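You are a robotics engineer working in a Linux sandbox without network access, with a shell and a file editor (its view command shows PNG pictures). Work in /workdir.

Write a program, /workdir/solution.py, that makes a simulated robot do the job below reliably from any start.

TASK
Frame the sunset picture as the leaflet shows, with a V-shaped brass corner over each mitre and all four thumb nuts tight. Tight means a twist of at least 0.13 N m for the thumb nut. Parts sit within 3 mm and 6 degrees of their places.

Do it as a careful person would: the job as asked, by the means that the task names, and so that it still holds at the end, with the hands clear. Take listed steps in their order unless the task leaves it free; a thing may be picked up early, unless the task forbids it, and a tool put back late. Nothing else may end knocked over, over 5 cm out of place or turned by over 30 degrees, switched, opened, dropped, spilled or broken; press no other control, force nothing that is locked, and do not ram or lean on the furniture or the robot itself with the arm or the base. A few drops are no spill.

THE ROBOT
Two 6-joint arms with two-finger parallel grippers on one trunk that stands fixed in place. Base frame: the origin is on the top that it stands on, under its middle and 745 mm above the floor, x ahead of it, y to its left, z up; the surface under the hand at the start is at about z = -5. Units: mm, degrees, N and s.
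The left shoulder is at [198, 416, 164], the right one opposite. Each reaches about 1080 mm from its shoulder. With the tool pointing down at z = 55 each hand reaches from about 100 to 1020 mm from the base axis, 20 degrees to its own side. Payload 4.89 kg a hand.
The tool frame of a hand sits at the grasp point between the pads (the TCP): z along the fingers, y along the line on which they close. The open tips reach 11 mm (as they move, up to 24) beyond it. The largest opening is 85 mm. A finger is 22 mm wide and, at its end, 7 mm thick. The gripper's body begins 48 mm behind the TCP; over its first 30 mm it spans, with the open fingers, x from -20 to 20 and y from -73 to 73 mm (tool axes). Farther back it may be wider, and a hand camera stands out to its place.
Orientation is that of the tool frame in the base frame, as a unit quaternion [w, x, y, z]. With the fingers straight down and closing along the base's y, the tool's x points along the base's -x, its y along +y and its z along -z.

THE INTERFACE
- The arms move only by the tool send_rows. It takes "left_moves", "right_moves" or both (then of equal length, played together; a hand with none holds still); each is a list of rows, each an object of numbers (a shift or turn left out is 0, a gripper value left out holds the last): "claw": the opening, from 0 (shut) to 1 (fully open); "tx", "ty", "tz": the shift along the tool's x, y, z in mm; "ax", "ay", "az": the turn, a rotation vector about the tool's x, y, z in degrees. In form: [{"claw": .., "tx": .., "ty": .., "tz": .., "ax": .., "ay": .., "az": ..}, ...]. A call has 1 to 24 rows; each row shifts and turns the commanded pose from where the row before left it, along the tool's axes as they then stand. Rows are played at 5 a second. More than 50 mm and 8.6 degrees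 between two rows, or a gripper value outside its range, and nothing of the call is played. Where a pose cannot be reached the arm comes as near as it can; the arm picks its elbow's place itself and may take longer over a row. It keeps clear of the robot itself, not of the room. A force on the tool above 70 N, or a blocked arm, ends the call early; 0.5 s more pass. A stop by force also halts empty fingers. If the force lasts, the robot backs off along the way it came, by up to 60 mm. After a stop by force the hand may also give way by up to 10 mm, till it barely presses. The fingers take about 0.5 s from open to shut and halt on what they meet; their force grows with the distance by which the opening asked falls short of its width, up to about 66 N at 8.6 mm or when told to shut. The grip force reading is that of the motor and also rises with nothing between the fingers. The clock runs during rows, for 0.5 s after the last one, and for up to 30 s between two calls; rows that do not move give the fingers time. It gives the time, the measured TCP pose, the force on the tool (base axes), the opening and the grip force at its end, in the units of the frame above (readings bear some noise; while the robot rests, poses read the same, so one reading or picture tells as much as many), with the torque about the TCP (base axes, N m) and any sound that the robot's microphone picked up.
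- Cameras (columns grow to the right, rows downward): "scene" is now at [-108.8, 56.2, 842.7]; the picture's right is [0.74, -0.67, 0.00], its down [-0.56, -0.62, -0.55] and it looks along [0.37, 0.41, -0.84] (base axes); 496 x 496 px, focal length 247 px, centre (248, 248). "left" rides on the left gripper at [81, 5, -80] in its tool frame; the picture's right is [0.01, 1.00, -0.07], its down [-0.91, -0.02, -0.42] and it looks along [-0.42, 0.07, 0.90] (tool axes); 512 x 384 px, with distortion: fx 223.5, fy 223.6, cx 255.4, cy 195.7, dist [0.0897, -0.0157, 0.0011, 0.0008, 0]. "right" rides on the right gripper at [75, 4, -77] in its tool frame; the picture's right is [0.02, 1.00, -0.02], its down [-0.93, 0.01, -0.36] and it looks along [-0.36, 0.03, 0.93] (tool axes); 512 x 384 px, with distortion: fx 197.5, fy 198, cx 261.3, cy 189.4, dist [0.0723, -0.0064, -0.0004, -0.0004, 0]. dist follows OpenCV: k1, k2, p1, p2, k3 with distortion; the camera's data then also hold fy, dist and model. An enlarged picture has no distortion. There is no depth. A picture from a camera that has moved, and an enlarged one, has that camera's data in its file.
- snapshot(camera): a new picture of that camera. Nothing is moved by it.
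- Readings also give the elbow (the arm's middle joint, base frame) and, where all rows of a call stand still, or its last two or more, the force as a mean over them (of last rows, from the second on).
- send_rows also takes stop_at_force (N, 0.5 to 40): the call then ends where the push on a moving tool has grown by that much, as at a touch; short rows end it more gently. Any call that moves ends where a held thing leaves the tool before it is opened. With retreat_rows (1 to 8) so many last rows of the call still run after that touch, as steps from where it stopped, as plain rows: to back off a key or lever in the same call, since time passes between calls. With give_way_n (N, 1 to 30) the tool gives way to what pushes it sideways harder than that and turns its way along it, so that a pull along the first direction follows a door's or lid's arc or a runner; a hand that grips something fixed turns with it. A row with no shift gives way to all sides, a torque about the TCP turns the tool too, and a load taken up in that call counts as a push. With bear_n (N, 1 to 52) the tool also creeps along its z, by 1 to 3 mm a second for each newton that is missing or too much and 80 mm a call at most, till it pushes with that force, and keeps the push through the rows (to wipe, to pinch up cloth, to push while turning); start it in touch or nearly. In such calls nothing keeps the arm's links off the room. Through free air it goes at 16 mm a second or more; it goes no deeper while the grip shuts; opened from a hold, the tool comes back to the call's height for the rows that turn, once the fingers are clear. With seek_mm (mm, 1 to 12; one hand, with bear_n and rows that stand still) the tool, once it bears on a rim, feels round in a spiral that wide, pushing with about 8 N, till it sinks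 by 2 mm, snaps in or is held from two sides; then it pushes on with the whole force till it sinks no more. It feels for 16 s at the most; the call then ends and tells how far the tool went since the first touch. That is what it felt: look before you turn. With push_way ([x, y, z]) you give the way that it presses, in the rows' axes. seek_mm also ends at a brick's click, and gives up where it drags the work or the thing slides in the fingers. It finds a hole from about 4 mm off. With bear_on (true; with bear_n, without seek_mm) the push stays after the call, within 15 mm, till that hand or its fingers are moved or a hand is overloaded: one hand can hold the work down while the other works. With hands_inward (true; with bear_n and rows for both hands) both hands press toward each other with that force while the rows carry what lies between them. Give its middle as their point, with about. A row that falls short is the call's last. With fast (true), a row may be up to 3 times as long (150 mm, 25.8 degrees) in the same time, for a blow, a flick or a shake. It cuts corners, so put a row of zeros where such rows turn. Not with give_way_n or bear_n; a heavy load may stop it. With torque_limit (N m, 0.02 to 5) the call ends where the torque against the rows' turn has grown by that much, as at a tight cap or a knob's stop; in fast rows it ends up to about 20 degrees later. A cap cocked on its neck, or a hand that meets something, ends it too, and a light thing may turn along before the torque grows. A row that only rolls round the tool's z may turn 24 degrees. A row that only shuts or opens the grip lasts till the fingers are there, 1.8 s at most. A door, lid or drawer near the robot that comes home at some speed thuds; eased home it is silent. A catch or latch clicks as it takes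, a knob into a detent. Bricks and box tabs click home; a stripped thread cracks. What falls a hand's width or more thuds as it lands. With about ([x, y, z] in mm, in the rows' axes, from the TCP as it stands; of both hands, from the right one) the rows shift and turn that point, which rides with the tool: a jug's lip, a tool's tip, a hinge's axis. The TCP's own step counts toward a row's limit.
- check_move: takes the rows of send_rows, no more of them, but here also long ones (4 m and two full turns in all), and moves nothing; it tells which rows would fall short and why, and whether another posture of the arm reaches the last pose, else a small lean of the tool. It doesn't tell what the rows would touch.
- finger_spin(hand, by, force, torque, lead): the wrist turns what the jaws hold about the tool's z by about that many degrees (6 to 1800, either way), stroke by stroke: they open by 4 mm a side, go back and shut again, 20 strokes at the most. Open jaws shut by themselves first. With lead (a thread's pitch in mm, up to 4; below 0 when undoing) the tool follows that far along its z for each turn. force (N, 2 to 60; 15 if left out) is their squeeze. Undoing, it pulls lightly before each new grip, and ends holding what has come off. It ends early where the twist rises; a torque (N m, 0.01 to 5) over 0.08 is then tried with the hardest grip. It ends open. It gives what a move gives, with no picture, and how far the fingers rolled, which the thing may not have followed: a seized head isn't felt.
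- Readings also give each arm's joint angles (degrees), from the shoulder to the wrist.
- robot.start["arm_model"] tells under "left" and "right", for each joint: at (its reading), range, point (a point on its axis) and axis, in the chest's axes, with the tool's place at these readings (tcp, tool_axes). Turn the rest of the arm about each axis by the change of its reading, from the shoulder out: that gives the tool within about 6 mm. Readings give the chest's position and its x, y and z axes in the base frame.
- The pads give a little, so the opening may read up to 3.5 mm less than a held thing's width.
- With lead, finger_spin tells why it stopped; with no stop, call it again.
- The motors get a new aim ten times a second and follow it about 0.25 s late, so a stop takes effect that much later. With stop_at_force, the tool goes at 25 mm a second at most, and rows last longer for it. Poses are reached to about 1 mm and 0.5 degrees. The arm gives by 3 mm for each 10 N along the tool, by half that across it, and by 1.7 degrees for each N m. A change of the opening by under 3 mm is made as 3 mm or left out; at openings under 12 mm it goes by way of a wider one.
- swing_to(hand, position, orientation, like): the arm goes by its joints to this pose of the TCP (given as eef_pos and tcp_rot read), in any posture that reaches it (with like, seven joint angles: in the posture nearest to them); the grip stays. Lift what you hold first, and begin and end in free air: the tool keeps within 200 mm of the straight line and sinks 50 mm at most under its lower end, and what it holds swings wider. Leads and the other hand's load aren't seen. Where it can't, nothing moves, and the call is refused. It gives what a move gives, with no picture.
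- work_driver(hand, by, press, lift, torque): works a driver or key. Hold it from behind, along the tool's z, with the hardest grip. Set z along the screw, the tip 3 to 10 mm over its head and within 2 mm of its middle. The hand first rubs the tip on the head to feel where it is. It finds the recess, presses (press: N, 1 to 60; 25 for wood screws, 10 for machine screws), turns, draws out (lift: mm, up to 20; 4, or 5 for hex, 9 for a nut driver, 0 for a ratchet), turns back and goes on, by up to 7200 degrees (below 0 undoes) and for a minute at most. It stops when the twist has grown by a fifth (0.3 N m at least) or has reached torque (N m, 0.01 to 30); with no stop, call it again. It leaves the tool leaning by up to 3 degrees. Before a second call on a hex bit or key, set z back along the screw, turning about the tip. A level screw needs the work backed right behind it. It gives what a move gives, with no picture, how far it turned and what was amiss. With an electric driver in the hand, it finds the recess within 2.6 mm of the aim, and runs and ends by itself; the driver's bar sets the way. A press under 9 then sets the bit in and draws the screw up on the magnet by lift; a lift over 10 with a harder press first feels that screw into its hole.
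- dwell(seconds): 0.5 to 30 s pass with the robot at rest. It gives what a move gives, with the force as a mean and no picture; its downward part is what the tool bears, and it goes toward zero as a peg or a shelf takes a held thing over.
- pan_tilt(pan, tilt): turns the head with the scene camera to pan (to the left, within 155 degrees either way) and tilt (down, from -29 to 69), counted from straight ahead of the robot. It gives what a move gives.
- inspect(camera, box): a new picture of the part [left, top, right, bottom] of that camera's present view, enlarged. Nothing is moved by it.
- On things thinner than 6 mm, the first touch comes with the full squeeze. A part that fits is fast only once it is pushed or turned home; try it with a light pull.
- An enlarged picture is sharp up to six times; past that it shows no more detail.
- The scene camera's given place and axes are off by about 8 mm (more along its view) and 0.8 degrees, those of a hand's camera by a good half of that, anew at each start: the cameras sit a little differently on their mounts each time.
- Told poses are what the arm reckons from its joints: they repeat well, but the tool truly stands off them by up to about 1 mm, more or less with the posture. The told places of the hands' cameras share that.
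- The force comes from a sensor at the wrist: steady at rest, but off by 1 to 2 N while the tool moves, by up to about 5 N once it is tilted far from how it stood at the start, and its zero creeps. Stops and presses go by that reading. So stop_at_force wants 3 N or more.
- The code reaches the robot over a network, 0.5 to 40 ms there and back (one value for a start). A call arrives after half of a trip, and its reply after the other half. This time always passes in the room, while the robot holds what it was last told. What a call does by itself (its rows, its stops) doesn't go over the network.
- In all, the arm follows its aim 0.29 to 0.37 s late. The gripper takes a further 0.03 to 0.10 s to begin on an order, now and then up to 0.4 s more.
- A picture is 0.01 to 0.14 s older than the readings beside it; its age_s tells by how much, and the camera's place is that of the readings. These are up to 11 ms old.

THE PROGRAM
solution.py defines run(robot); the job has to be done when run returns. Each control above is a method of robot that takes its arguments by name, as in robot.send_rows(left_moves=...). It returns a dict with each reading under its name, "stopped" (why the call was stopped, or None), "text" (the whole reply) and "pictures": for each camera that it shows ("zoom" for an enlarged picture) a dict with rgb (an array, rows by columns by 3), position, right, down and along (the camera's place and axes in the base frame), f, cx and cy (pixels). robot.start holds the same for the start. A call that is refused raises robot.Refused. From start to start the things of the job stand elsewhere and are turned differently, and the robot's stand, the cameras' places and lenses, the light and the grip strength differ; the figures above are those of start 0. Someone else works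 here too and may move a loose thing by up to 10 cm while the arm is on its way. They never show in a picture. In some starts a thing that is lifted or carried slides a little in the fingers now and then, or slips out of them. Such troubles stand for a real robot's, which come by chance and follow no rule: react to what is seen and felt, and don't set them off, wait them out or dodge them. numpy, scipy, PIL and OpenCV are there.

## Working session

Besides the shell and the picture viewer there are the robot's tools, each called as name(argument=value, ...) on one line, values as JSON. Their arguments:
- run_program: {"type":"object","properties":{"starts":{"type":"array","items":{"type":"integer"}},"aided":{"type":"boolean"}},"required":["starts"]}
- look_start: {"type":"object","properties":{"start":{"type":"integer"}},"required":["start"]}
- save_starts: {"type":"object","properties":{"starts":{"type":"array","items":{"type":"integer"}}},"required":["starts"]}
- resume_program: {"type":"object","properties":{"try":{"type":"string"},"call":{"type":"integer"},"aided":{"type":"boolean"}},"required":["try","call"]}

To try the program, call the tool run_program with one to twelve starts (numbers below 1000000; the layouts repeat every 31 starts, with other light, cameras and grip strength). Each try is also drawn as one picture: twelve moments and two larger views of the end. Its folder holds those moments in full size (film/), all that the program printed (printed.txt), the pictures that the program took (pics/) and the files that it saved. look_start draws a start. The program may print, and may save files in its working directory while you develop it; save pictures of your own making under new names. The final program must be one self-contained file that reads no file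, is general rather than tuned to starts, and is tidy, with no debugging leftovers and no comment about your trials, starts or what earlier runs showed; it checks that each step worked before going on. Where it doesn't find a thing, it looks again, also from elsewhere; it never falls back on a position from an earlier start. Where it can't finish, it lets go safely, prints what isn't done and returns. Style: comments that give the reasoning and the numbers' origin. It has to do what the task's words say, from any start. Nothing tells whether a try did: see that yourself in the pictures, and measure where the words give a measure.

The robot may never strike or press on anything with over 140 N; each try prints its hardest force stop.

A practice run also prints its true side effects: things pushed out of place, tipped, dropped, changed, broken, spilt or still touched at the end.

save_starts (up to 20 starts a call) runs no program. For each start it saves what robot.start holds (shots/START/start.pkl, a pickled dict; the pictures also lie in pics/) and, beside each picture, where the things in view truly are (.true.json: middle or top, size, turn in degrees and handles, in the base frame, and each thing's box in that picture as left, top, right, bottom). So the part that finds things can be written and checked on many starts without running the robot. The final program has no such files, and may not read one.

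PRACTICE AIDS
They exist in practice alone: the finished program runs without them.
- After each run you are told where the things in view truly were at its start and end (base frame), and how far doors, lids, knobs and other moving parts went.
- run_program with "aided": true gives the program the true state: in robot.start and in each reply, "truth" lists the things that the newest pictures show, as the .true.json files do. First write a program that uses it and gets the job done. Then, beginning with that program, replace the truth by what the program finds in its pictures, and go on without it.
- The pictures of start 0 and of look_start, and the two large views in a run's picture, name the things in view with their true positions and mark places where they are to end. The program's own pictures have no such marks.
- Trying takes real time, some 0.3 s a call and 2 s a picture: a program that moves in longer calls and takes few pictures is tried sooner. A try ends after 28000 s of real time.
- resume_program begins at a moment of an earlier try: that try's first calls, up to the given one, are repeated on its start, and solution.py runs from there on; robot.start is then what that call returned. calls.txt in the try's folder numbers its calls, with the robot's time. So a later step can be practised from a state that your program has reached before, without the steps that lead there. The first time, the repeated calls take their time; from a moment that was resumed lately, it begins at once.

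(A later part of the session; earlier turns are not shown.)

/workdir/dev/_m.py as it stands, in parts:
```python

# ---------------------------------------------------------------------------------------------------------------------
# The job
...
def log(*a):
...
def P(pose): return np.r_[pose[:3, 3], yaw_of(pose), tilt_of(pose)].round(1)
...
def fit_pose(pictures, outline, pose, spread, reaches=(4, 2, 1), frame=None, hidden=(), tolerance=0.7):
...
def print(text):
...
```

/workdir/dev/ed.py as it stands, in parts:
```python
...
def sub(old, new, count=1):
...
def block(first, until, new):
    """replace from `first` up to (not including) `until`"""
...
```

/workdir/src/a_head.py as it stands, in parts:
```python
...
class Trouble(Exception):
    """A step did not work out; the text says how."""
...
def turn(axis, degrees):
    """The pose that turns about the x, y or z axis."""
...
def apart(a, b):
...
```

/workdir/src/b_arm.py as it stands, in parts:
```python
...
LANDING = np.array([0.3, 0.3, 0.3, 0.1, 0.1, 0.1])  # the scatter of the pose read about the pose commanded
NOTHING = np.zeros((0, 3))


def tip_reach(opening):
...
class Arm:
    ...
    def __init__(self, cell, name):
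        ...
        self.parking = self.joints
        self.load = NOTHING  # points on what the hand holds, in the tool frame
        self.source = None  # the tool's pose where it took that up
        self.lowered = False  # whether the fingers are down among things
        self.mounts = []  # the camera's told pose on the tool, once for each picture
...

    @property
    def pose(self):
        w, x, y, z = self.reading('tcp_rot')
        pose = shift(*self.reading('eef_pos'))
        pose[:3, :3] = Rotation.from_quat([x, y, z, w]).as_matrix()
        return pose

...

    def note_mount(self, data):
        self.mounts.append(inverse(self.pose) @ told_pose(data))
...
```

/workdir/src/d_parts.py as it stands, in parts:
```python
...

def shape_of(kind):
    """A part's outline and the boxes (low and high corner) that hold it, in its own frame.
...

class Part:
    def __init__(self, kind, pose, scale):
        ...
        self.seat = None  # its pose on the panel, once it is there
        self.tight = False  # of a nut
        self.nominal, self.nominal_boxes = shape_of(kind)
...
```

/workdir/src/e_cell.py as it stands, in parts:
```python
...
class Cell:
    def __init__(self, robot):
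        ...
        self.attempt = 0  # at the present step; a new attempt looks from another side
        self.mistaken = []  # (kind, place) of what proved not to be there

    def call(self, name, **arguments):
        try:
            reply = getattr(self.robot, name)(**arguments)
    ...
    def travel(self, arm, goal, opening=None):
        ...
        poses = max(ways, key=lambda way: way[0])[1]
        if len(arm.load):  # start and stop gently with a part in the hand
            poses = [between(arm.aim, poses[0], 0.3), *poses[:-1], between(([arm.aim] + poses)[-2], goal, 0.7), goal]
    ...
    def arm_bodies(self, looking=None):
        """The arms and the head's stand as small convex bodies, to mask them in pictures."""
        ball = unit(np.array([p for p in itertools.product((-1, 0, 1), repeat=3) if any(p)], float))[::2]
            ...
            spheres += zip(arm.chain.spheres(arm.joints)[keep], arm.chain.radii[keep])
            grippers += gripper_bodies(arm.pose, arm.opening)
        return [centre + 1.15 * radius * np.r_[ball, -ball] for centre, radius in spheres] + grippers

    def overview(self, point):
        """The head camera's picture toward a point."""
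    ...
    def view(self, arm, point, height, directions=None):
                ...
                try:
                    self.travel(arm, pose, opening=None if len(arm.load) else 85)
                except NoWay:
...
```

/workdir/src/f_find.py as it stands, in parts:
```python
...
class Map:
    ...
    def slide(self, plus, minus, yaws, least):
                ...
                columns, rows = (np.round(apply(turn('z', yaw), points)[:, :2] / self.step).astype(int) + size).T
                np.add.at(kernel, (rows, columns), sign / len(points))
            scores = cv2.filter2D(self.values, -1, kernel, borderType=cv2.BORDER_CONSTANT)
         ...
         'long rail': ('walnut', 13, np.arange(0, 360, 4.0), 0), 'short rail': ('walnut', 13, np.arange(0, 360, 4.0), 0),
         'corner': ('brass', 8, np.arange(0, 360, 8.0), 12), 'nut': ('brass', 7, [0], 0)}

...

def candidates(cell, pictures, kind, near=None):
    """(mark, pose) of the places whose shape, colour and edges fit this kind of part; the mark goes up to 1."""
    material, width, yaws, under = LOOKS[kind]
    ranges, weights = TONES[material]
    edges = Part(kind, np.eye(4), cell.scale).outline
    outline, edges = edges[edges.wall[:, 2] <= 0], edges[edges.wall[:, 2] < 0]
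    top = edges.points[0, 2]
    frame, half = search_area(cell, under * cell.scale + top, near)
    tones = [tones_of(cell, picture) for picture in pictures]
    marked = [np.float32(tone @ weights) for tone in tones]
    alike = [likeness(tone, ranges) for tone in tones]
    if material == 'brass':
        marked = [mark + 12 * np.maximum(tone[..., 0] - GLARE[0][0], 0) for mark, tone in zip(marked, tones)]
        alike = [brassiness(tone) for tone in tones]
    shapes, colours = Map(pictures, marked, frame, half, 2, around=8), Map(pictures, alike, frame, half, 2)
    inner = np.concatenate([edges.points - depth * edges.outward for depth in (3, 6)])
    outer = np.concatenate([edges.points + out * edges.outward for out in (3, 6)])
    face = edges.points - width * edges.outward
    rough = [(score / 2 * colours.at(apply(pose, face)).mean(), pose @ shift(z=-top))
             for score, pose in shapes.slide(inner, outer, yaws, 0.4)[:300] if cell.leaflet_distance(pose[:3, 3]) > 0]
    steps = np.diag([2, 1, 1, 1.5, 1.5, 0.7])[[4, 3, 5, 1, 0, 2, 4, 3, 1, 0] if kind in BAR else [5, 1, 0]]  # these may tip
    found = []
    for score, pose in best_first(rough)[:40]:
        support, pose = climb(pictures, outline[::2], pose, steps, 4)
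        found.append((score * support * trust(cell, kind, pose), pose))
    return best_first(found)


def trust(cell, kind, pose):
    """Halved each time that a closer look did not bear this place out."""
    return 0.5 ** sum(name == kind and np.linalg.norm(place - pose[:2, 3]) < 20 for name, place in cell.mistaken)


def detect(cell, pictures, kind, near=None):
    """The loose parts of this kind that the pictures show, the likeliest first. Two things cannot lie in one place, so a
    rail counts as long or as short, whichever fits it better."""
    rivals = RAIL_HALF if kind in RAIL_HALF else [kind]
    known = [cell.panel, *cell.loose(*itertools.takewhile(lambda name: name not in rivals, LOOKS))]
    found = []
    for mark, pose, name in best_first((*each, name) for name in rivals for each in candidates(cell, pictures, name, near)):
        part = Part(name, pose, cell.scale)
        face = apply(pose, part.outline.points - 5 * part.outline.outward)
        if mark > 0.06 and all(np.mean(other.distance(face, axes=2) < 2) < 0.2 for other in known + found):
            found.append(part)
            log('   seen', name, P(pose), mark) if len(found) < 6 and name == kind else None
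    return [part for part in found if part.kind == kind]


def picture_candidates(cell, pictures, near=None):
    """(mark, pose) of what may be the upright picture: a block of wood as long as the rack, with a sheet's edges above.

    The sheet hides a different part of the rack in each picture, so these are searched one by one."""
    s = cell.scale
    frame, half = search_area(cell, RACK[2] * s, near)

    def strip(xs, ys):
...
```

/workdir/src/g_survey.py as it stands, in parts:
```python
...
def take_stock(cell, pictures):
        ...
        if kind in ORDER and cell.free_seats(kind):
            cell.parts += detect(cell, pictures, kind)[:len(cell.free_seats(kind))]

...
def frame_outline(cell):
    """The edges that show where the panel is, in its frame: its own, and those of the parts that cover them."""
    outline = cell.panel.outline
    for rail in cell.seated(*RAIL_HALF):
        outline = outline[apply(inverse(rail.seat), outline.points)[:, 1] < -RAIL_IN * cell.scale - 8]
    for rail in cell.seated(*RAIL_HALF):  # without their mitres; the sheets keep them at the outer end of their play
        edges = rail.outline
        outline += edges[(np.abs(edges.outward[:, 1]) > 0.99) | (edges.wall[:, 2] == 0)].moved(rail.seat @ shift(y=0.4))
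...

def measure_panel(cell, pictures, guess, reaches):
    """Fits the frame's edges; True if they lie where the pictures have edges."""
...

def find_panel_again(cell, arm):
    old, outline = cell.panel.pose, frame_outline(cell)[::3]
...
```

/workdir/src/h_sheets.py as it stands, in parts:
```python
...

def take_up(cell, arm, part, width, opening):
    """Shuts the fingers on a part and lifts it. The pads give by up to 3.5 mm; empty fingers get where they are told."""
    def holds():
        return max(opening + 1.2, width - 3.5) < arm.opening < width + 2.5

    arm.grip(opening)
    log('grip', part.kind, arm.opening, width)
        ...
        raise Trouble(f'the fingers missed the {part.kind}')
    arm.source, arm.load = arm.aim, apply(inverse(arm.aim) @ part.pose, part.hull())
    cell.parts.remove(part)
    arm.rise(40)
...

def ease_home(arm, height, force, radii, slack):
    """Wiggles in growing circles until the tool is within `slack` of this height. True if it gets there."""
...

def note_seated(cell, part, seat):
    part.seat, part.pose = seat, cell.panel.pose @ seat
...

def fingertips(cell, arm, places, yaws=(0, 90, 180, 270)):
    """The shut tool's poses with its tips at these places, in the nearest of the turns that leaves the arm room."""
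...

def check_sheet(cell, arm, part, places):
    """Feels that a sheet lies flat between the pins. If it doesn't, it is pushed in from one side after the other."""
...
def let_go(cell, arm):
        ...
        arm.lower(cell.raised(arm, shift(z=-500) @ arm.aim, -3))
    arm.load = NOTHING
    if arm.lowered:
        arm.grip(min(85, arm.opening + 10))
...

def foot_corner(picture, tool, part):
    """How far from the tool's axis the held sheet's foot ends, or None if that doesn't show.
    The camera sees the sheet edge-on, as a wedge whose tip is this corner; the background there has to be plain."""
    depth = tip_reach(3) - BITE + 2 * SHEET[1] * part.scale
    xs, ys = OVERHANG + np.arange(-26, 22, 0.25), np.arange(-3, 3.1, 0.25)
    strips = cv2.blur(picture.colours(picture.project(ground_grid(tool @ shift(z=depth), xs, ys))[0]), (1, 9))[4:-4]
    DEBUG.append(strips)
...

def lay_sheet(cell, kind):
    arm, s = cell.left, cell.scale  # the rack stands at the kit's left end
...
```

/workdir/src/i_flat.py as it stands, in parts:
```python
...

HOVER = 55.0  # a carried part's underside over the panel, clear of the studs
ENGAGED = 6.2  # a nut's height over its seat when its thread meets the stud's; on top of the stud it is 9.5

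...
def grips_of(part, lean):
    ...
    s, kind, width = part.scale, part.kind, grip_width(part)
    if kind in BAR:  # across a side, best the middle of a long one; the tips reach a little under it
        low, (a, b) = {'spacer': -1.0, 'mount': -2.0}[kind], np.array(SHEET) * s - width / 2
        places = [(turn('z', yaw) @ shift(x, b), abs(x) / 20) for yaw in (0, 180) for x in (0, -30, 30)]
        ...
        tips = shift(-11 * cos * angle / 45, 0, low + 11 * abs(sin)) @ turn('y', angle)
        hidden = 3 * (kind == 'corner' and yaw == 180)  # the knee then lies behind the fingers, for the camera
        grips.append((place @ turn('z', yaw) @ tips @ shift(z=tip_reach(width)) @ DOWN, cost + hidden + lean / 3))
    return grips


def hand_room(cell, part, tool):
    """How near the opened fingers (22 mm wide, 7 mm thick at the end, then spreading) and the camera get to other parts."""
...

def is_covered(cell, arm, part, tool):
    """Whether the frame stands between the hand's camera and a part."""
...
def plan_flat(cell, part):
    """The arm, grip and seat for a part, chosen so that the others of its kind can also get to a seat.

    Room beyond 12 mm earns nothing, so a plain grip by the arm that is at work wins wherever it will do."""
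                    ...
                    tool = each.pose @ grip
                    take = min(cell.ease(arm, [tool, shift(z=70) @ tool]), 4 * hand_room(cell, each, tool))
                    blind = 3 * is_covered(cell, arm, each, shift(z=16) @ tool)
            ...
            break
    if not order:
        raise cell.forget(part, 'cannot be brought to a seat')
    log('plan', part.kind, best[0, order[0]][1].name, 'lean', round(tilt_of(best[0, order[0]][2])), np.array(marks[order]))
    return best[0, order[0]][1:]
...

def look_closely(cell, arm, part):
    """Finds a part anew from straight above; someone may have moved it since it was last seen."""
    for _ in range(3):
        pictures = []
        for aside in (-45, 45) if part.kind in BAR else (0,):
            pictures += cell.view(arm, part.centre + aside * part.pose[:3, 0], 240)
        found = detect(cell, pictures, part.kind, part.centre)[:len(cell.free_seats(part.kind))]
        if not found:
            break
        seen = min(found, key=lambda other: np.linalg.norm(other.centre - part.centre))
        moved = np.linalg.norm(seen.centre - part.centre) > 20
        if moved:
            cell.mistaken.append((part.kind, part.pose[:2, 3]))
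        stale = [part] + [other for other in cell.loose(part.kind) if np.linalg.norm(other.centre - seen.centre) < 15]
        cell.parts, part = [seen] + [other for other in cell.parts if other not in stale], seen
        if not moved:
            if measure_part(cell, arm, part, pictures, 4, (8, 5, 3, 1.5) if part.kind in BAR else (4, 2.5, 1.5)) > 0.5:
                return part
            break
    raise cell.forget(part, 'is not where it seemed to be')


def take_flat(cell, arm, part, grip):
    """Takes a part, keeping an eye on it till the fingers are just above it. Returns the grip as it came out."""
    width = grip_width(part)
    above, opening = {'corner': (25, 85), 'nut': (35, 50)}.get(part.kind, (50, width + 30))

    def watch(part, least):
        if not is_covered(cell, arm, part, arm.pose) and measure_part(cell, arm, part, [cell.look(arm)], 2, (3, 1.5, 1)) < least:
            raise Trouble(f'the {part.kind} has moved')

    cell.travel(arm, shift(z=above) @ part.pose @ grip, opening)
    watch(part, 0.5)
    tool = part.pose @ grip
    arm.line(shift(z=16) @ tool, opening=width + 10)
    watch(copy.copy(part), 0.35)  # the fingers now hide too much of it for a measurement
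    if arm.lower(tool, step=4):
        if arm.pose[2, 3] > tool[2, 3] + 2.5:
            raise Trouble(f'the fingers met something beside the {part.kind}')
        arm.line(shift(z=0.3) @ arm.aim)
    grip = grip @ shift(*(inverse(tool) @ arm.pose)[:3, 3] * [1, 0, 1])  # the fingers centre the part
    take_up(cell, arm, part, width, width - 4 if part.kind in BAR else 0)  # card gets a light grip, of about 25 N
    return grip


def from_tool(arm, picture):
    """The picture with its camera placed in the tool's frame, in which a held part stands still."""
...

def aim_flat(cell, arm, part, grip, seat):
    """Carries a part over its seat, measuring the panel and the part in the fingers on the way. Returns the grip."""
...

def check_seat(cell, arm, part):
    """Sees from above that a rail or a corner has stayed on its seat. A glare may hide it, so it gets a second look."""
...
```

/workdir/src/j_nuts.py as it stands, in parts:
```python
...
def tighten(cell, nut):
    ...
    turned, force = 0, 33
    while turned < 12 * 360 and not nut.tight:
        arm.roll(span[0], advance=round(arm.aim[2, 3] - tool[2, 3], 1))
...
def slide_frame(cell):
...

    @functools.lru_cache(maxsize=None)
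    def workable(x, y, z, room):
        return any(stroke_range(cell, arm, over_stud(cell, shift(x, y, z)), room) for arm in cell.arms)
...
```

```bash
cd /workdir && cat > /tmp/e.py <<'E'
exec(open('/workdir/dev/ed.py').read())
# --- arm: what is held
sub("""        self.load = NOTHING  # points on what the hand holds, in the tool frame
        self.source = None  # the tool's pose where it took that up
""", """        self.held = self.hold = self.source = None  # the part in the fingers, the tool's pose on it, and where it lay
""")
sub("""    def note_mount(self, data):""", """    @property
    def load(self):
        \"\"\"Points on what the hand holds, in the tool frame.\"\"\"
        return apply(inverse(self.hold), self.held.hull()) if self.held else NOTHING

    def note_mount(self, data):""")
sub("if len(arm.load):  # start and stop gently", "if arm.held:  # start and stop gently")
sub("opening=None if len(arm.load) else 85", "opening=None if arm.held else 85")
sub("""            grippers += gripper_bodies(arm.pose, arm.opening)
""", """            grippers += gripper_bodies(arm.pose, arm.opening)
            if arm.held:
                grippers += Part(arm.held.kind, arm.pose @ inverse(arm.hold), self.scale).bodies()
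""")
sub('"""The arms and the head\'s stand as small convex bodies', '"""The arms, what they hold and the head\'s stand as small convex bodies')
sub("""        self.mistaken = []  # (kind, place) of what proved not to be there
""", """        self.mistaken = []  # (kind, place) of what proved not to be there
        self.astray = set()  # the kinds of which a part has fallen or is missing: it may lie anywhere and anyhow
        self.spot = None  # the clear place on the mat to which such a part was last brought
""")
sub("self.tight = False  # of a nut", "self.done = False  # of a sheet that was felt to lie flat, or a nut that is tight\n        self.doubted = False  # after a try with it has failed")
sub("nut.tight", "nut.done", 5)
# --- panel
sub("""    outline = cell.panel.outline
    for rail in cell.seated(*RAIL_HALF):
        outline = outline[""", """    outline = cell.panel.outline
    for sheet in [part for part in cell.seated('picture', *BAR) if part.done][-1:]:  # it has play, so it counts for less
        outline += sheet.outline[::2]
    for rail in cell.seated(*RAIL_HALF):
        outline = outline[""")
block("def measure_panel", "def find_panel_again", '''def measure_panel(cell, pictures, guess, reaches, least=0.62):
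    """Fits the frame's edges; True if enough of them fit. A panel that has slid along two sides still fits by half."""
    nuts = [body for nut in cell.seated('nut') for body in Part('nut', guess @ nut.seat, cell.scale).bodies()]
    pose, share = fit_pose(pictures, frame_outline(cell), guess, reaches[0] * np.array([0.7, 0.7, 1e-4, 1e-4, 1e-4, 0.3]),
                           reaches, hidden=nuts, tolerance=0.7 * reaches[-1])
    log('panel', six_of(inverse(cell.panel.pose) @ pose)[[0, 1, 5]], share)
    if share > least:
        cell.set_panel(pose)
    return share > least


''')
# --- sheets
sub("""    arm.source, arm.load = arm.aim, apply(inverse(arm.aim) @ part.pose, part.hull())
""", """    arm.held, arm.hold, arm.source = part, inverse(part.pose) @ arm.aim, part.pose
""")
block("def fingertips", "def check_sheet", '''def fingertips(cell, places, yaws=(0, 90, 180, 270)):
    """An arm, and its shut tool's poses with the tips' lowest edge at these places; no poses if they are out of reach.
    The tool takes the nearest of the turns that leaves the arm room, and leans from or toward the base if need be."""
    for lean, arm in itertools.product((0, 15, -15, 30, -30), cell.arms):
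        heading = turn('z', cell.heading(arm, places[0][:3, 3]))
        tilt, runs = heading @ turn('y', lean) @ inverse(heading), []
        for yaw in yaws:
            tool = tilt @ lying(0, 0, tip_reach(0), yaw_of(places[0]) + yaw) @ DOWN
            runs.append([shift(*place[:3, 3] + [0, 0, np.abs(tool[2, :2]) @ TIPS]) @ tool for place in places])
        for tools in sorted(runs, key=lambda tools: apart(tools[0], arm.aim)[1]):
            if cell.ease(arm, [*tools, shift(z=50) @ tools[0]]) > 3:
                cell.change_to(arm)
                return arm, tools
    return cell.working, []


def feel(cell, place, depth=6.0):
    """How much higher than this place the shut fingers touch something; not a number if it is out of reach."""
    arm, tools = fingertips(cell, [place])
    if not tools:
        return np.nan
    cell.travel(arm, shift(z=38) @ tools[0], opening=0)
    arm.lower(shift(z=-depth) @ tools[0], force=3)
    height = arm.pose[2, 3] - tools[0][2, 3]
    log('touch', height, round(tilt_of(tools[0])))
    arm.rise(40)
    return height


def nudge(cell, part, side):
    """Pushes a sheet that rides on the pins of one side (0: its +y side) in, up to where its edge belongs."""
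    edge = part.pose @ turn('z', 90 * side) @ shift(0, SHEET[1 - side % 2] * part.scale + TIPS[0], 1.5)
    for run_up in (70, 45, 20):
        arm, tools = fingertips(cell, [edge @ shift(y=run_up), edge], (90, 270))
        if tools:
            cell.travel(arm, shift(z=50) @ tools[0], opening=0)
            if arm.lower(tools[0], force=3):
                arm.line(shift(z=2) @ arm.aim)
            arm.lower(shift(z=arm.aim[2, 3] - tools[1][2, 3]) @ tools[1], force=5)
            arm.line(shift(*3 * edge[:3, 1]) @ arm.aim)
            arm.rise(50)
            find_panel_again(cell, arm)
            return


''')
block("def check_sheet", "# ------------------------------------", '''def check_sheet(cell, part, places):
    """Feels that a sheet lies flat between the pins. If it doesn't, it is pushed in from one side after the other."""
    for side in (0, 1, 3, 2, 0, 1, 3, 2):
        heights = np.array([feel(cell, part.pose @ shift(*place, THICKNESS[part.kind] * part.scale)) for place in places])
        if all(heights < -2):
            raise cell.forget(part, 'is not on the panel')
        part.done = not any(np.abs(heights) > 2)
        if part.done:
            return
        nudge(cell, part, side)
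    if part.kind in BAR:  # unlike picture and pane, these can be taken up again
        part.seat = None
        cell.astray.add(part.kind)
    raise Trouble(f'the {part.kind} does not lie flat')


def let_go(cell, arm):
    """Puts what the hand still holds back where it was taken, or else straight down, and lifts the hand clear.
    What has slipped out is noted as lying under the hand, to be looked for from there."""
    arm.play([arm.aim] * 2)
    part = arm.held
    if part and arm.reading('grip_force') > 5 and arm.opening > 1.2:
        try:
            cell.travel(arm, shift(z=42) @ arm.source @ arm.hold)
        except NoWay:
            print('There is no way back, so the part is set down here.')
        arm.lower(cell.raised(arm, shift(z=-500) @ arm.aim, -3))
    elif part:
        cell.astray.add(part.kind)
    if part:
        centre = apply(arm.pose, arm.load.mean(0))
        arm.held, part.pose = None, arm.source
        if part.kind not in ('picture', 'pane'):
            part.pose = shift(*(centre - part.centre)[:2]) @ part.pose
        elif cell.panel.distance(centre, axes=2) < 0:  # it has fallen on the pins, and may yet be pushed into place
            part.seat = seats_of(part.kind, part.scale)[0][0]
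            part.pose = cell.panel.pose @ part.seat
        cell.parts.insert(0, part)
    if arm.lowered:
        arm.grip(min(85, arm.opening + 10))
        arm.rise(50)


''')
sub("NOTHING = np.zeros((0, 3))\n", "NOTHING = np.zeros((0, 3))\nTIPS = (11.0, 7.0)  # half the size of the shut finger tips, along the tool's x and y\n")
sub("""    arm.load = NOTHING
    arm.play([start] * 3, opening)""", """    arm.held = None
    arm.play([start] * 3, opening)""")
block("def lay_sheet", None, '''def stand_on_panel(cell, arm, part, end, lean, seat, bar):
    """Measures the panel and the held sheet, and sets that on its foot at a slant. False if the panel has been moved."""
    s = part.scale
    cell.travel(arm, tipping_way(part, cell.panel.pose @ seat, bar)[0] @ shift(x=-35 * end) @ arm.hold)
    picture = cell.look(arm)
    if not measure_panel(cell, [picture], cell.panel.pose, (4, 2.5, 1.5)):
        return False
    corner = apply(arm.pose @ inverse(arm.hold), [end * SHEET[0] * s, -SHEET[1] * s, 0])
    overhang = foot_corner(cell.enlarge(arm, picture, corner, 25), arm.pose @ inverse(lean), part) or OVERHANG
    # The sheet was taken to within 1 mm. If its foot is farther out, its weight has swung it in the fingers.
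    swing = max(0, overhang - OVERHANG - 1)
    arm.hold = edge_grip(part, end, overhang - swing) @ turn('y', -np.degrees(swing / foot_depth(part))) @ lean
    place = cell.panel.pose @ seat
    standing = tipped(part, place, SLANT, THICKNESS[part.kind] * s * np.sin(np.radians(SLANT)) + 1)
    arm.play([pose @ arm.hold for pose in tipping_way(part, place, bar)[1:]])
    arm.settle(standing @ shift(y=45) @ arm.hold)
    touched = arm.lower(standing @ shift(y=-6) @ arm.hold, force=3)
    short = (inverse(standing) @ arm.pose @ inverse(arm.hold))[1, 3]
    log('foot short', short)
    if not touched or short > BITE:  # it cannot have slid farther than that
        arm.line(standing @ shift(y=45) @ arm.hold)
    return touched and short <= BITE


def lay_sheet(cell, kind):
    arm = cell.left  # the rack stands at the kit's left end
    if not cell.seated(kind):
        cell.change_to(arm)
        part = look_at_picture(cell, arm) if kind == 'picture' else look_at_pane(cell)
        part.pose, end, lean, seat, bar = plan_sheet(cell, arm, part)
        tool = part.pose @ edge_grip(part, end) @ lean
        cell.travel(arm, shift(z=BITE + 25) @ tool, opening=30)
        if arm.lower(tool, force=5, step=5):
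            raise Trouble(f'the fingers met something over the {kind}')
        take_up(cell, arm, part, THICKNESS[kind] * part.scale)
        for _ in range(3):
            if stand_on_panel(cell, arm, part, end, lean, seat, bar):
                break
            find_panel_again(cell, arm)
        else:
            raise Trouble(f'the foot of the {kind} does not get to its place')
        let_down(arm, part, cell.panel.pose @ seat)
        note_seated(cell, part, seat)
    cell.choose_parking()
    check_sheet(cell, cell.seated(kind)[0], [(0, 30), (0, -30)])

''')
sub('''def foot_corner(picture, tool, part):''', '''def foot_depth(part):
    """From the TCP to the foot of a held sheet."""
    return tip_reach(THICKNESS[part.kind]) - BITE + 2 * SHEET[1] * part.scale


def foot_corner(picture, tool, part):''')
sub("    depth = tip_reach(3) - BITE + 2 * SHEET[1] * part.scale\n", "")
sub("ground_grid(tool @ shift(z=depth), xs, ys)", "ground_grid(tool @ shift(z=foot_depth(part)), xs, ys)")
sub('''def take_up(cell, arm, part, width, opening):
    """Shuts the fingers on a part and lifts it. The pads give by up to 3.5 mm; empty fingers get where they are told."""
    def holds():
        return max(opening + 1.2, width - 3.5) < arm.opening < width + 2.5

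    arm.grip(opening)''', '''def take_up(cell, arm, part, width):
    """Shuts the fingers on a part and lifts it. The pads give by up to 3.5 mm; empty fingers shut to under 1 mm."""
    def holds():
        return max(1.2, width - 3.5) < arm.opening < width + 2.5

    arm.grip(0)''')
# --- flat parts
sub("""    if kind in BAR:  # across a side, best the middle of a long one; the tips reach a little under it
        low, (a, b) = {'spacer': -1.0, 'mount': -2.0}[kind], np.array(SHEET) * s - width / 2""",
"""    if kind in BAR:  # across a side, best the middle of a long one
        low, (a, b) = -UNDER, np.array(SHEET) * s - width / 2""")
sub("ENGAGED = 6.2", "UNDER = 5.0  # the tips reach this far under spacer and mount, for a safe hold; these drop the last bit between the pins\nENGAGED = 6.2")
sub("""        hidden = 3 * (kind == 'corner' and yaw == 180)  # the knee then lies behind the fingers, for the camera
""", """        hidden = 3 * (kind == 'corner' and yaw == 180)  # the knee then lies behind the fingers, for the camera
        hidden += max(0, -angle) / 8 * (kind != 'nut')  # and a low camera sees little of part and panel
""")
block("def hand_room", "def is_covered", '''def hand_room(cell, part, tool, opening):
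    """How near the fingers (22 mm wide, 7 mm thick at the end, then spreading) and the camera get to other parts. What
    the part lies on does not count: the tips stop on that."""
    profile = [(0, 0), (7, 0), (9, 10), (12, 22), (16, 36), (28, 48), (38, 62), (63 - opening / 2, 81)]
    fingers = [(x, side * (opening / 2 + out), tip_reach(opening) - up)
               for x in (-11, -4, 4, 11) for side in (-1, 1) for out, up in profile]
    points = apply(tool, np.r_[fingers, box_corners((60, -34, -124), (108, 39, -76))])
    points[:, 2] = np.maximum(points[:, 2], part.pose[2, 3] + 4)
    return min(other.distance(points).min() for other in [cell.panel, *cell.parts] if other is not part)


''')
sub("4 * hand_room(cell, each, tool))", "4 * hand_room(cell, each, tool, grip_width(each) + 10))")
sub("""    if not order:
        raise cell.forget(part, 'cannot be brought to a seat')
""", """    if not order:
        return None
""")
sub('''chosen so that the others of its kind can also get to a seat.
''', '''chosen so that the others of its kind can also get to a seat; or None.
''')
block("def look_closely", "def take_flat", '''def look_closely(cell, arm, part):
    """Finds a part anew from straight above; someone may have moved it since it was last seen. Returns the share of its
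    edges that fit."""
    two = part.kind in BAR or part.kind in cell.astray  # two views tell the height
    for _ in range(3):
        pictures = []
        for aside in (-45, 45) if two else (0,):
            pictures += cell.view(arm, part.centre + aside * part.pose[:3, 0], 240)
        others = [other.centre for other in cell.loose(part.kind) if other is not part]
        found = [(mark / np.hypot(80, np.linalg.norm(seen.centre - part.centre)), seen)
                 for mark, seen in detect(cell, pictures, part.kind, part.centre)
                 if not any(np.linalg.norm((seen.centre - other)[:2]) < 12 for other in others)]
        if not found:
            break
        seen = best_first(found)[0][1]
        if np.linalg.norm((seen.centre - part.centre)[:2]) < 20:
            part.pose = seen.pose
            share = measure_part(cell, arm, seen, pictures, 4, (8, 5, 3, 1.5) if part.kind in BAR else (4, 2.5, 1.5))
            if share > (0.5 if part.kind in BAR or not two else CLEARLY):
                part.pose = seen.pose
            return share
        cell.mistaken.append((part.kind, part.pose[:2, 3]))
        part.pose, part.doubted = seen.pose, False
    raise cell.forget(part, 'is not where it seemed to be')


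''')
sub("HOVER = 55.0", "CLEARLY = 0.85  # of the edges of a part that lies as it should, at least this share fits\nHOVER = 55.0")
block("def take_flat", "def from_tool", '''def take_flat(cell, arm, part, grip):
    """Takes a part, keeping an eye on it till the fingers are just above it."""
    width = grip_width(part)
    above, opening = {'corner': (25, 85), 'nut': (35, 50)}.get(part.kind, (50, width + 30))

    def watch(part, least):
        if not is_covered(cell, arm, part, arm.pose) and measure_part(cell, arm, part, [cell.look(arm)], 2, (3, 1.5, 1)) < least:
            raise Trouble(f'the {part.kind} has moved')

    cell.travel(arm, shift(z=above) @ part.pose @ grip, opening)
    watch(part, 0.5)
    tool, under = part.pose @ grip, UNDER * (part.kind in BAR)
    arm.line(shift(z=16 + under) @ tool, opening=width + 10)
    watch(copy.copy(part), 0.35)  # the fingers now hide too much of it for a measurement
    if arm.lower(tool, step=4):
        if arm.pose[2, 3] > tool[2, 3] + under + 2.5:
            raise Trouble(f'the fingers met something beside the {part.kind}')
        arm.line(shift(z=0.3) @ arm.aim)
    grip = grip @ shift(*(inverse(tool) @ arm.pose)[:3, 3] * [1, 0, 1])  # the fingers centre the part
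    take_up(cell, arm, part, width)
    arm.hold = grip


''')
block("def aim_flat", "def check_seat", '''def measure_hold(arm, part, pictures):
    """Finds how a part lies in the fingers. The pads fix it across them, but thin card may droop; and if the edges don't
    fit, it has slid down or swung between them."""
    fingers, droop = shift(z=tip_reach(arm.opening) - 3), 1.0 if part.kind in BAR else 0.1
    outline = {'nut': part.outline, 'corner': Outline(*part.outline.columns()[:3])}.get(part.kind, part.outline.solid())
    turns = (1e-3,) * 3 if part.kind == 'nut' else (droop, 0.15, 0.15)
    pose, share = fit_pose(pictures, outline, inverse(arm.hold), (0.5, 0.3, 0.2, *turns), (2.5, 1.5, 1), fingers)
    if share < 0.9 and part.kind != 'nut':
        guesses = [fingers @ turn('y', a) @ turn('x', b * droop) @ inverse(arm.hold @ fingers)
                   for a in range(-10, 11, 5) for b in (-8, 0, 8)]
        fits = [fit_pose(pictures[-1:], outline, guess, (1, 0.3, 2, 4 * droop, 3, 0.2), (5, 3, 2, 1.5, 1), fingers)
                for guess in guesses]
        pose, share = max([(pose, share)] + [(slid, fit - 0.07) for slid, fit in fits], key=lambda pair: pair[1])
    log('in hand', six_of(inverse(fingers) @ pose @ arm.hold @ fingers), share)
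    if share < 0.55:
        raise Trouble(f'the {part.kind} has shifted in the fingers')
    arm.hold = inverse(pose)


def aim_flat(cell, arm, part, seat):
    """Carries a part over its seat, measuring the panel and the part in the fingers on the way."""
    hover, small, held = shift(z=HOVER * cell.scale - seat[2, 3]) @ seat @ arm.hold, part.kind in ('corner', 'nut'), []
    camera = (hover @ arm.mount)[:3, 3]
    sight = (camera - hover[:3, 2] * (camera[2] - STUD[2] * cell.scale) / hover[2, 2])[:2]

    def look_at(place):
        stops = [cell.panel.pose @ shift(*share * (place - sight)) @ hover for share in (1, 0.7, 0.4, 0)]
        cell.travel(arm, next((stop for stop in stops if cell.ease(arm, [stop], arm.load) > 8), stops[-1]))
        part.pose = arm.pose @ inverse(arm.hold)
        picture = cell.look(arm)
        held.append(from_tool(arm, cell.enlarge(arm, picture, part.bodies(), 8) if small else picture))
        picture.hidden += part.bodies()
        return picture

    # The hand first stops where its camera looks at the middle of the panel, and so sees edges all round.
    for least in (0.72, 0.55):
        pictures = [look_at(np.clip(sight, (-65, -40), (65, 40))), look_at(seat[:2, 3] if small else sight)]
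        if measure_panel(cell, pictures, cell.panel.pose, (3, 2, 1.5), least):
            break
        find_panel_again(cell, arm)
    else:
        raise Trouble('the back panel cannot be measured')
    if small:
        centre_on_stud(cell, arm, pictures[1], seat)
    cell.travel(arm, cell.panel.pose @ hover)
    measure_hold(arm, part, held[-2:])


def set_in(cell, arm, part, seat):
    """Lowers a part onto its pins or its stud, and lets go once it is down. Returns how much too high it seemed then."""
    s, place = cell.scale, cell.panel.pose @ seat
    goal = shift(z=ENGAGED * s * (part.kind == 'nut')) @ place @ arm.hold
    if part.kind in RAIL_HALF:
        # A rail goes down 7 mm outside its place and then in between its neighbours, before the pins reach its holes.
        out = 7 * place[:3, 1]
        arm.line(shift(*out + [0, 0, (STUD[2] + 3) * s]) @ goal)
        if not arm.lower(shift(*out + [0, 0, 16.5 * s]) @ goal):
            arm.play([shift(*share * out + [0, 0, 16.5 * s]) @ goal for share in (0.7, 0.4, 0.2, 0, 0)])
    else:
        arm.settle(shift(z=(STUD[2] + 3) * s - seat[2, 3]) @ place @ arm.hold)
    arm.lower(shift(z=-2) @ goal, step=2.5)
    log('short', arm.pose[2, 3] - goal[2, 3], arm.force)
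    force, home = 4 if part.kind in (*BAR, 'nut') else 9, goal[2, 3] + UNDER * (part.kind in BAR)
    if arm.pose[2, 3] > home + 0.8:  # heights are known to about 1 mm
        ease_home(arm, home + 1.8, force)
    # On top of its stud a nut is 3 mm too high; on their pins a corner is 5 mm and the others 13 or more. Less than that
    # comes of a slide in the fingers.
    high = arm.pose[2, 3] - home
    if high > {'nut': 1.8, 'corner': 3.8}.get(part.kind, 6):
        raise Trouble(f'the {part.kind} does not go down')
    arm.held = None
    arm.grip(grip_width(part) + 24)  # a part may cling to a pad: at this width the pins strip it off
    note_seated(cell, part, seat)
    arm.rise(35)
    return high


''')
block("def ease_home", "def note_seated", '''def ease_home(arm, height, force):
    """Wiggles in growing circles until the tool gets under this height."""
    for radius in (0.4, 1.2, 2.2, 3.2):
        arm.wiggle(radius, force)
        log('wiggle', radius, arm.pose[2, 3] - height + 1.8, arm.force)
        if arm.pose[2, 3] < height:
            break


''')
block("def check_seat", None, '''def is_on_seat(cell, arm, part):
    """Sees from above whether a rail or a corner is on its seat. A glare may hide it, so it gets a second look."""
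    for point in (cell.panel.pose[:3, 3], part.centre):
        pictures = cell.view(arm, point, 230)
        if not measure_panel(cell, pictures, cell.panel.pose, (6, 3, 1.5)):
            pictures = find_panel_again(cell, arm)
        pose, share = fit_pose(pictures, part.outline.solid(), part.pose, (1, 1, 1e-3, 1e-3, 1e-3, 1), (3, 2), tolerance=1.2)
        log('seat', part.kind, six_of(inverse(part.pose) @ pose)[[0, 1, 5]], share)
        if share > 0.45:
            return True
    return False


def choose_flat(cell, kind):
    """A loose part of this kind, measured and lying as it should, and the plan for it."""
    if cell.attempt > 1:
        cell.astray.add(kind)
    if not cell.loose(kind):
        take_stock(cell, survey(cell))
    if not cell.loose(kind):
        raise Trouble(f'no {kind} is in sight')
    part = cell.loose(kind)[0]
    for _ in range(6):
        plan = plan_flat(cell, part)
        cell.change_to(plan[0] if plan else min(cell.arms, key=lambda arm: abs(np.linalg.norm(part.centre - arm.chain.base) - 450)))
        share = look_closely(cell, cell.working, part)
        fallen = kind in cell.astray and kind not in BAR and (share < CLEARLY or part.doubted)
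        if share < 0.5 and not fallen:
            raise cell.forget(part, 'is not where it seemed to be')
        plan = None if fallen else plan_flat(cell, part)
        part.doubted = bool(plan)
        if plan:
            return part, plan
        rescue(cell, part)
    raise cell.forget(part, 'cannot be brought to lie as it should')


def put_flat(cell, kind):
    part, (arm, grip, seat) = choose_flat(cell, kind)
    cell.change_to(arm)
    take_flat(cell, arm, part, grip)
    aim_flat(cell, arm, part, seat)
    high = set_in(cell, arm, part, seat)
    if kind in (*RAIL_HALF, 'corner'):
        top = shift(-PIN_GAP / 2 * part.scale, 0, BRASS * part.scale) if kind == 'corner' else shift(0, 8, RAIL_HEIGHT * part.scale)
        if not is_on_seat(cell, arm, part) or high > 1.8 and feel(cell, part.pose @ top) > 2:
            cell.parts.insert(0, cell.parts.pop())
            part.seat = None
            cell.astray.add(kind)
            raise Trouble(f'the {kind} is not down on its seat')


def put_card(cell, kind):
    """Spacer or mount. The side that was held went down by feel; the far one could still hang on a pin."""
    if not cell.seated(kind):
        put_flat(cell, kind)
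    part = cell.seated(kind)[0]
    a, b = (np.array(SHEET) - BAR[kind] / 2) * cell.scale
    hand = apply(inverse(part.pose), cell.working.pose[:3, 3])[:2]
    check_sheet(cell, part, sorted([(0, b), (0, -b), (a, 0), (-a, 0)], key=lambda place: hand @ place)[:2])

''')
# --- finding
block("def candidates", "def trust", '''def candidates(cell, pictures, kind, near=None):
    """(mark, pose) of the places whose shape, colour and edges fit this kind of part; the mark goes up to 1. A part that
    is astray may lie on the mat, on a rest or the panel, on the sheets, or on the pins or a rail."""
    material, width, yaws, under = LOOKS[kind]
    ranges, weights = TONES[material]
    tones = [tones_of(cell, picture) for picture in pictures]
    marked = [np.float32(tone @ weights) for tone in tones]
    alike = [likeness(tone, ranges) for tone in tones]
    if material == 'brass':
        marked = [mark + 12 * np.maximum(tone[..., 0] - GLARE[0][0], 0) for mark, tone in zip(marked, tones)]
        alike = [brassiness(tone) for tone in tones]
    looks, rough = [(shape_of(kind)[0], under)], []
    if kind in cell.astray:
        looks = itertools.product([shape_of(kind)[0], *fallen_outlines(kind)], (0, 12, 26, 38))
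    for outline, under in looks:
        outline = outline.scaled(cell.scale)
        outline, edges = outline[outline.wall[:, 2] <= 0], outline[outline.wall[:, 2] < 0]
        top = edges.points[0, 2]
        frame, half = search_area(cell, under * cell.scale + top, near)
        shapes, colours = Map(pictures, marked, frame, half, 2, around=8), Map(pictures, alike, frame, half, 2)
        inner = np.concatenate([edges.points - depth * edges.outward for depth in (3, 6)])
        outer = np.concatenate([edges.points + out * edges.outward for out in (3, 6)])
        face = edges.points - width * edges.outward
        places = [(score / 2 * colours.at(apply(pose, face)).mean(), pose @ shift(z=-top), outline[::2])
                  for score, pose in shapes.slide(inner, outer, yaws, 0.4)[:300] if cell.leaflet_distance(pose[:3, 3]) > 0]
        rough += best_first(places)[:40]
    steps = np.diag([2, 1, 1, 1.5, 1.5, 0.7])[[4, 3, 5, 1, 0, 2, 4, 3, 1, 0] if kind in BAR else [5, 1, 0]]  # these may tip
    found = []
    for score, pose, outline in rough:
        support, pose = climb(pictures, outline, pose, steps, 4)
        found.append((score * support * trust(cell, kind, pose), pose))
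    return best_first(found)


''')
block("def detect", "def picture_candidates", '''def detect(cell, pictures, kind, near=None):
    """(mark, part) of the loose parts of this kind that the pictures show, the likeliest first. Two things cannot lie in
    one place, so a rail counts as long or as short, whichever fits it better; only a stray part may lie on another."""
    rivals = RAIL_HALF if kind in RAIL_HALF else [kind]
    known, most = [cell.panel, *cell.loose(*itertools.takewhile(lambda name: name not in rivals, LOOKS))], 0.2
    if kind in cell.astray:
        known = [other for other in known + cell.seated(*LOOKS) if LOOKS[other.kind][0] == LOOKS[kind][0]]
        most = 0.5
    found = []
    for mark, pose, name in best_first((*each, name) for name in rivals for each in candidates(cell, pictures, name, near)):
        if mark < 0.06:
            break
        part = Part(name, pose, cell.scale)
        face = apply(pose, part.outline.points - 5 * part.outline.outward)
        if all(np.mean(other.distance(face, axes=2) < 2) < most for other in known):
            known.append(part)
            found += [(mark, part)] * (name == kind)
            log('   seen', name, P(pose), mark) if len(found) < 6 and name == kind else None
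    return found


''')
sub("cell.parts += detect(cell, pictures, kind)[:len(cell.free_seats(kind))]", "cell.parts += [part for _, part in detect(cell, pictures, kind)[:len(cell.free_seats(kind))]]")
sub("'nut': ('brass', 7, [0], 0)", "'nut': ('brass', 7, np.arange(0, 180, 20.0), 0)")
sub('''class Part:''', '''def fallen_outlines(kind):
    """How else a fallen part may look from above: a rail on its outer side or tipped onto its lip, a nut on its side."""
    if kind in RAIL_HALF:
        half, inner = RAIL_HALF[kind], RAIL_HALF[kind] - RAIL_OUT - RAIL_IN
        return [polygon([(half, 14), (-half, 14), (-half, -8), (half, -8)], 14, 14),
                polygon([(half, 20), (-half, 20), (-half, 3), (-inner, -14), (inner, -14), (half, 3)], 12, 12)]
    return [polygon(rectangle(NUT_HEIGHT / 2, NUT_RADIUS), NUT_RADIUS, NUT_RADIUS, 1.5)] * (kind == 'nut')


class Part:''')
sub("def shape_of(kind):", "@functools.lru_cache(maxsize=None)\ndef shape_of(kind):")
E
python3 /tmp/e.py && cat > src/k_fallen.py <<'E'

# ---------------------------------------------------------------------------------------------------------------------
# Parts that have fallen, or lie where they cannot be taken. They are brought to a clear place and turned right side up.

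def upright_tool(frame, height, opening):
    """The tool pointing down a frame's z axis, with its tips at this height."""
    return frame @ shift(z=height + tip_reach(opening)) @ DOWN


def clear_spot(cell, arm, part):
    """A bare place on the mat for a part, with room for the leaning hand that may have to turn it over there."""
    half = part.boxes[..., :2].max((0, 1)) - part.boxes[..., :2].mean((0, 1)) + (20, 35)
    needed = ground_grid(np.eye(4), *(np.arange(-h, h, 5) for h in half)).reshape(-1, 3)
    leans = [np.eye(4)] + [turn('y', angle) for angle in NUT_LEANS] * (part.kind == 'nut')
    if part.kind in RAIL_HALF:
        needed = np.r_[needed, ground_grid(np.eye(4), np.arange(-30, 31, 5), np.arange(-160, -40, 5)).reshape(-1, 3)]
        leans += [turn('x', 60), turn('x', -38)]
    tools = [upright_tool(shift(z=20) @ lean, 0, 0) for lean in leans]
    pictures = cell.view(arm, part.centre, 420) + cell.view(arm, apply(cell.leaflet, [*KIT[:2], 0]), 420)
    mat = Map(pictures, [likeness(tones_of(cell, picture), MAT) for picture in pictures], *search_area(cell, 0, None), 5)
    for other in (cell.panel, *cell.parts):
        mat.values[other.distance(mat.points, axes=2) < 8] = 1 if other is part else -3
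    mat.values -= np.float32(np.linalg.norm(mat.points - cell.panel.centre, axis=2) / 2e4)  # near the frame, if all else is equal
    spots = [spot for yaw in range(0, 360, 15) for spot in mat.slide(needed, NOTHING, [yaw], 0.7)[:12]]
    for mark, spot in best_first(spots):
        if (cell.ease(arm, [spot @ tool for tool in tools]) > 12
                and min(hand_room(cell, part, spot @ tool, 20) for tool in tools) > 5):
            log('spot', P(spot), mark)
            return spot
    raise Trouble(f'there is no clear place for the {part.kind}')


def rough_grips(cell, part, pose, leans=(0, 15, 30)):
    """(mark, arm, tool) of the grips on a part whose pose is only roughly known: wide, and down to what it lies on."""
    deeper, grips = (RAIL_HEIGHT - RAIL_LIP) * (part.kind in RAIL_HALF), []
    for arm, lean in itertools.product(cell.arms, leans):
        for grip, cost in grips_of(part, lean):
            tool = shift(z=-deeper) @ pose @ grip
            ease = cell.ease(arm, [tool, shift(z=60) @ tool])
            if ease > 0:
                room = hand_room(cell, part, tool, grip_width(part) + WIDER)
                grips.append((min(room, 4) + (min(ease, 12) - 12 - cost - 2 * (arm is not cell.working)) / 10, arm, tool))
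    return best_first(grips)


def shove(cell, part):
    """Draws a part away from what keeps the fingers off it, pressing on its top: the pads grip better than the mat."""
    def room(way):
        points = apply(shift(*way) @ part.pose, part.hull()[part.hull()[:, 2] > 0])
        return np.min([other.distance(points) for other in (cell.panel, *cell.parts) if other is not part], 0).clip(None, 25).mean()

    top = shift(*apply(part.pose, np.r_[part.boxes[0].mean(0)[:2], part.boxes[0, 1, 2]]))
    ways = [apply(turn('z', angle + 10 * cell.attempt), [30, 0, 0]) for angle in range(0, 360, 30)]
    for way in sorted(ways, key=lambda way: -room(way / 3) - room(way)):
        start = top @ lying(*way / 8, np.degrees(np.arctan2(way[1], way[0])))
        arm, tools = fingertips(cell, [start, shift(*way) @ start], (90, 270))
        if tools:
            log('shove', way)
            cell.travel(arm, shift(z=40) @ tools[0], opening=0)
            arm.lower(shift(z=-25) @ tools[0], force=3)
            arm.play([shift(*share * way - [0, 0, 1]) @ arm.aim for share in np.linspace(0, 1, 9)], stop_at_force=20)
            arm.rise(45)
            part.pose = shift(*way) @ part.pose
            return
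    raise cell.forget(part, 'is out of reach')


def straddle(cell, arm, part, tool):
    """Lowers the fingers on either side of a part till they touch what it lies on, and shuts them. Returns its width."""
    cell.travel(arm, shift(z=50) @ tool, opening=grip_width(part) + WIDER)
    if arm.lower(shift(z=-10) @ tool, force=3, step=4):
        arm.line(shift(z=0.5 if part.kind == 'corner' else 1.5) @ arm.aim)
    arm.line(shift(z=tip_reach(grip_width(part)) - tip_reach(arm.opening)) @ arm.aim)
    arm.grip(0)
    log('straddle', part.kind, arm.opening / part.scale, apply(arm.pose, [0, 0, tip_reach(arm.opening)])[2] - cell.table)
    return arm.opening / part.scale


def roll_rail(cell, arm, part, width):
    """Rolls a fallen rail one step nearer to standing. Its width between the pads tells how it lies: on its top (26 mm),
    from where it goes onto its outer side (22), and from there over its foot till it leans on its lip (34)."""
    s, middle = part.scale, lying(*arm.aim[:2, 3], cell.table, yaw_of(arm.aim @ DOWN))
    arm.grip(width * s + 8)
    heights = []
    for side in (-1, 1):
        tool = upright_tool(middle @ shift(y=side * (width * s / 2 + 3)), 0, 0)
        arm.line(shift(z=tool[2, 3] + 38 - arm.aim[2, 3]) @ arm.aim)
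        arm.play([shift(z=38) @ tool] * 3, opening=0)
        arm.lower(shift(z=2) @ tool, force=3)
        heights.append(arm.pose[2, 3] - tool[2, 3])
    arm.rise(40)
    log('sides', np.array(heights))
    on_side, leaning = width < 24, width > 29
    flip = turn('z', 180 * ((heights[0] > heights[1]) == on_side))
    middle = middle @ flip  # it is to roll toward -y: to its high side, but from its outer side to the low one
    if leaning:  # the open tips press on either side of its ridge and roll it about the foot's edge, 9 mm off the middle
        cell.travel(arm, upright_tool(middle @ shift(z=35) @ turn('x', -8) @ flip, 0, 13), opening=13)
        arm.lower(shift(z=-25) @ arm.aim, force=3, step=2)
        edge = middle @ shift(y=-9 * s)
        arm.play([shift(z=-1.5) @ edge @ turn('x', angle) @ inverse(edge) @ arm.aim for angle in range(0, 46, 3)])
        log('rolled', arm.force)
        arm.play([shift(z=1.5) @ arm.aim, arm.aim @ shift(z=-4), arm.aim @ shift(z=-10)])
        part.pose = middle @ turn('z', 180) @ shift(y=5)
    else:  # it is held by the flange that stands up, and set on its edge, tipped 6 degrees past its balance
        aside, height, thickness, angle = (7, 15, RAIL_LIP, 59) if on_side else (-7, 15, 12, 54)
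        tool = upright_tool(middle @ shift(y=aside * s), height * s, thickness)
        cell.travel(arm, shift(z=25) @ tool @ flip, opening=thickness + 14)
        arm.lower(tool @ flip)
        take_up(cell, arm, part, thickness * s)
        goal = upright_tool(cell.spot @ shift(z=45) @ turn('x', angle), 0, thickness) @ flip
        cell.travel(arm, goal)
        arm.lower(shift(z=-38) @ goal, force=3)
        log('tipped', arm.pose[2, 3] - goal[2, 3] + 45)
        arm.held, part.pose = None, cell.spot
        cell.parts.insert(0, part)
        arm.grip(max(arm.opening + 4, 13))
        arm.line(arm.aim @ shift(z=-25), 4)
    arm.rise(50)


def turn_nut(cell, arm, part, width):
    """Turns a nut from its side by a quarter turn, or from an end by two, about the line on which the fingers close."""
    s, middle = part.scale, lying(*arm.aim[:2, 3], cell.table, yaw_of(arm.aim @ DOWN))
    if abs(width - 2 * NUT_RADIUS) > 1:
        raise Trouble('the fingers are not square to the nut')
    take_up(cell, arm, part, width * s)
    set_down(cell, arm, part, upright_tool(cell.spot, 0, width))
    arm.rise(40)
    height = feel(cell, cell.spot @ shift(z=8)) + 8
    for _ in range(1 if height > 16.2 * s else 2 * part.doubted):
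        # The pads take it with their lower corner, so that they clear the mat at either lean.
        centre = cell.spot @ shift(z=height / 2)
        tools = [upright_tool(centre @ turn('y', angle) @ shift(x=-4), -3, width) for angle in NUT_LEANS]
        cell.travel(arm, shift(z=25) @ tools[0], opening=width + 14)
        arm.lower(tools[0], force=3)
        arm.line(shift(z=0.5) @ arm.aim)
        take_up(cell, arm, part, width * s)
        set_down(cell, arm, part, tools[1])
        arm.rise(30)
        height = 2 * NUT_RADIUS * s


def set_down(cell, arm, part, tool):
    cell.travel(arm, shift(z=30) @ tool)
    arm.lower(shift(z=-6) @ tool, force=3)
    arm.held, part.pose = None, arm.pose @ inverse(arm.hold)
    part.pose = lying(*part.pose[:2, 3], cell.table, yaw_of(part.pose))
    cell.parts.insert(0, part)
    arm.play([arm.aim] * 3, opening=arm.opening + 4)
    arm.grip(arm.opening + 10)


def rescue(cell, part):
    """One step toward a part's lying free and right side up; after each it has to be looked at anew."""
    there = cell.spot is not None and np.linalg.norm((part.centre - cell.spot[:3, 3])[:2]) < 50
    grips = rough_grips(cell, part, part.pose, (0,) if there else (0, 15, 30))
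    log('rescue', part.kind, there, grips and grips[0][0])
    if not grips or grips[0][0] < -2 or part.kind in BAR:
        return shove(cell, part)
    _, arm, tool = grips[0]
    cell.change_to(arm)
    spot = cell.spot if there else clear_spot(cell, arm, part)
    width = straddle(cell, arm, part, tool)
    if not 0.65 < width * part.scale / grip_width(part) < 1.4:
        arm.grip(arm.opening + 10)
        arm.rise(50)
        return shove(cell, part)
    if there and part.kind in RAIL_HALF:
        return roll_rail(cell, arm, part, width)
    if there and part.kind == 'nut':
        return turn_nut(cell, arm, part, width)
    tips = apply(arm.aim, [0, 0, tip_reach(arm.opening)])
    take_up(cell, arm, part, arm.opening)
    cell.spot = spot
    set_down(cell, arm, part, spot @ inverse(lying(*tips, yaw_of(tool @ DOWN))) @ shift(z=-40) @ arm.aim)
    arm.rise(45)
E
python3 - <<'E'
exec(open('/workdir/dev/ed.py').read())
sub("def upright_tool(", """WIDER = 17.0  # the fingers' opening beyond a part's width: a rail that leans on its lip is 8 mm wider
NUT_LEANS = (50, -30)  # of the tool, before and after it turns a nut; farther toward the camera, that would touch the mat


def upright_tool(""")
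sub("""        part.doubted = bool(plan)
        if plan:
            return part, plan
        rescue(cell, part)
""", """        if plan:
            part.doubted = True
            return part, plan
        rescue(cell, part)
        part.doubted = False
""")
sub("np.add.at(kernel, (rows, columns), sign / len(points))", "np.add.at(kernel, (rows, columns), sign / max(len(points), 1))")
E
grep -h "measure" runs/035*/log.txt | awk '{k=$4; v=$NF; print k, v}' | python3 -c "
import sys,collections,numpy as np
D=collections.defaultdict(list)
for l in sys.stdin: k,v=l.split(); D[k].append(float(v))
for k,v in D.items(): print(k,len(v),np.percentile(v,[0,5,15,30,50]).round(2))"
```

```text
Traceback (most recent call last):
  File "<string>", line 4, in <module>
    for l in sys.stdin: k,v=l.split(); D[k].append(float(v))
                                                   ~~~~~^^^
ValueError: could not convert string to float: 'one'
```

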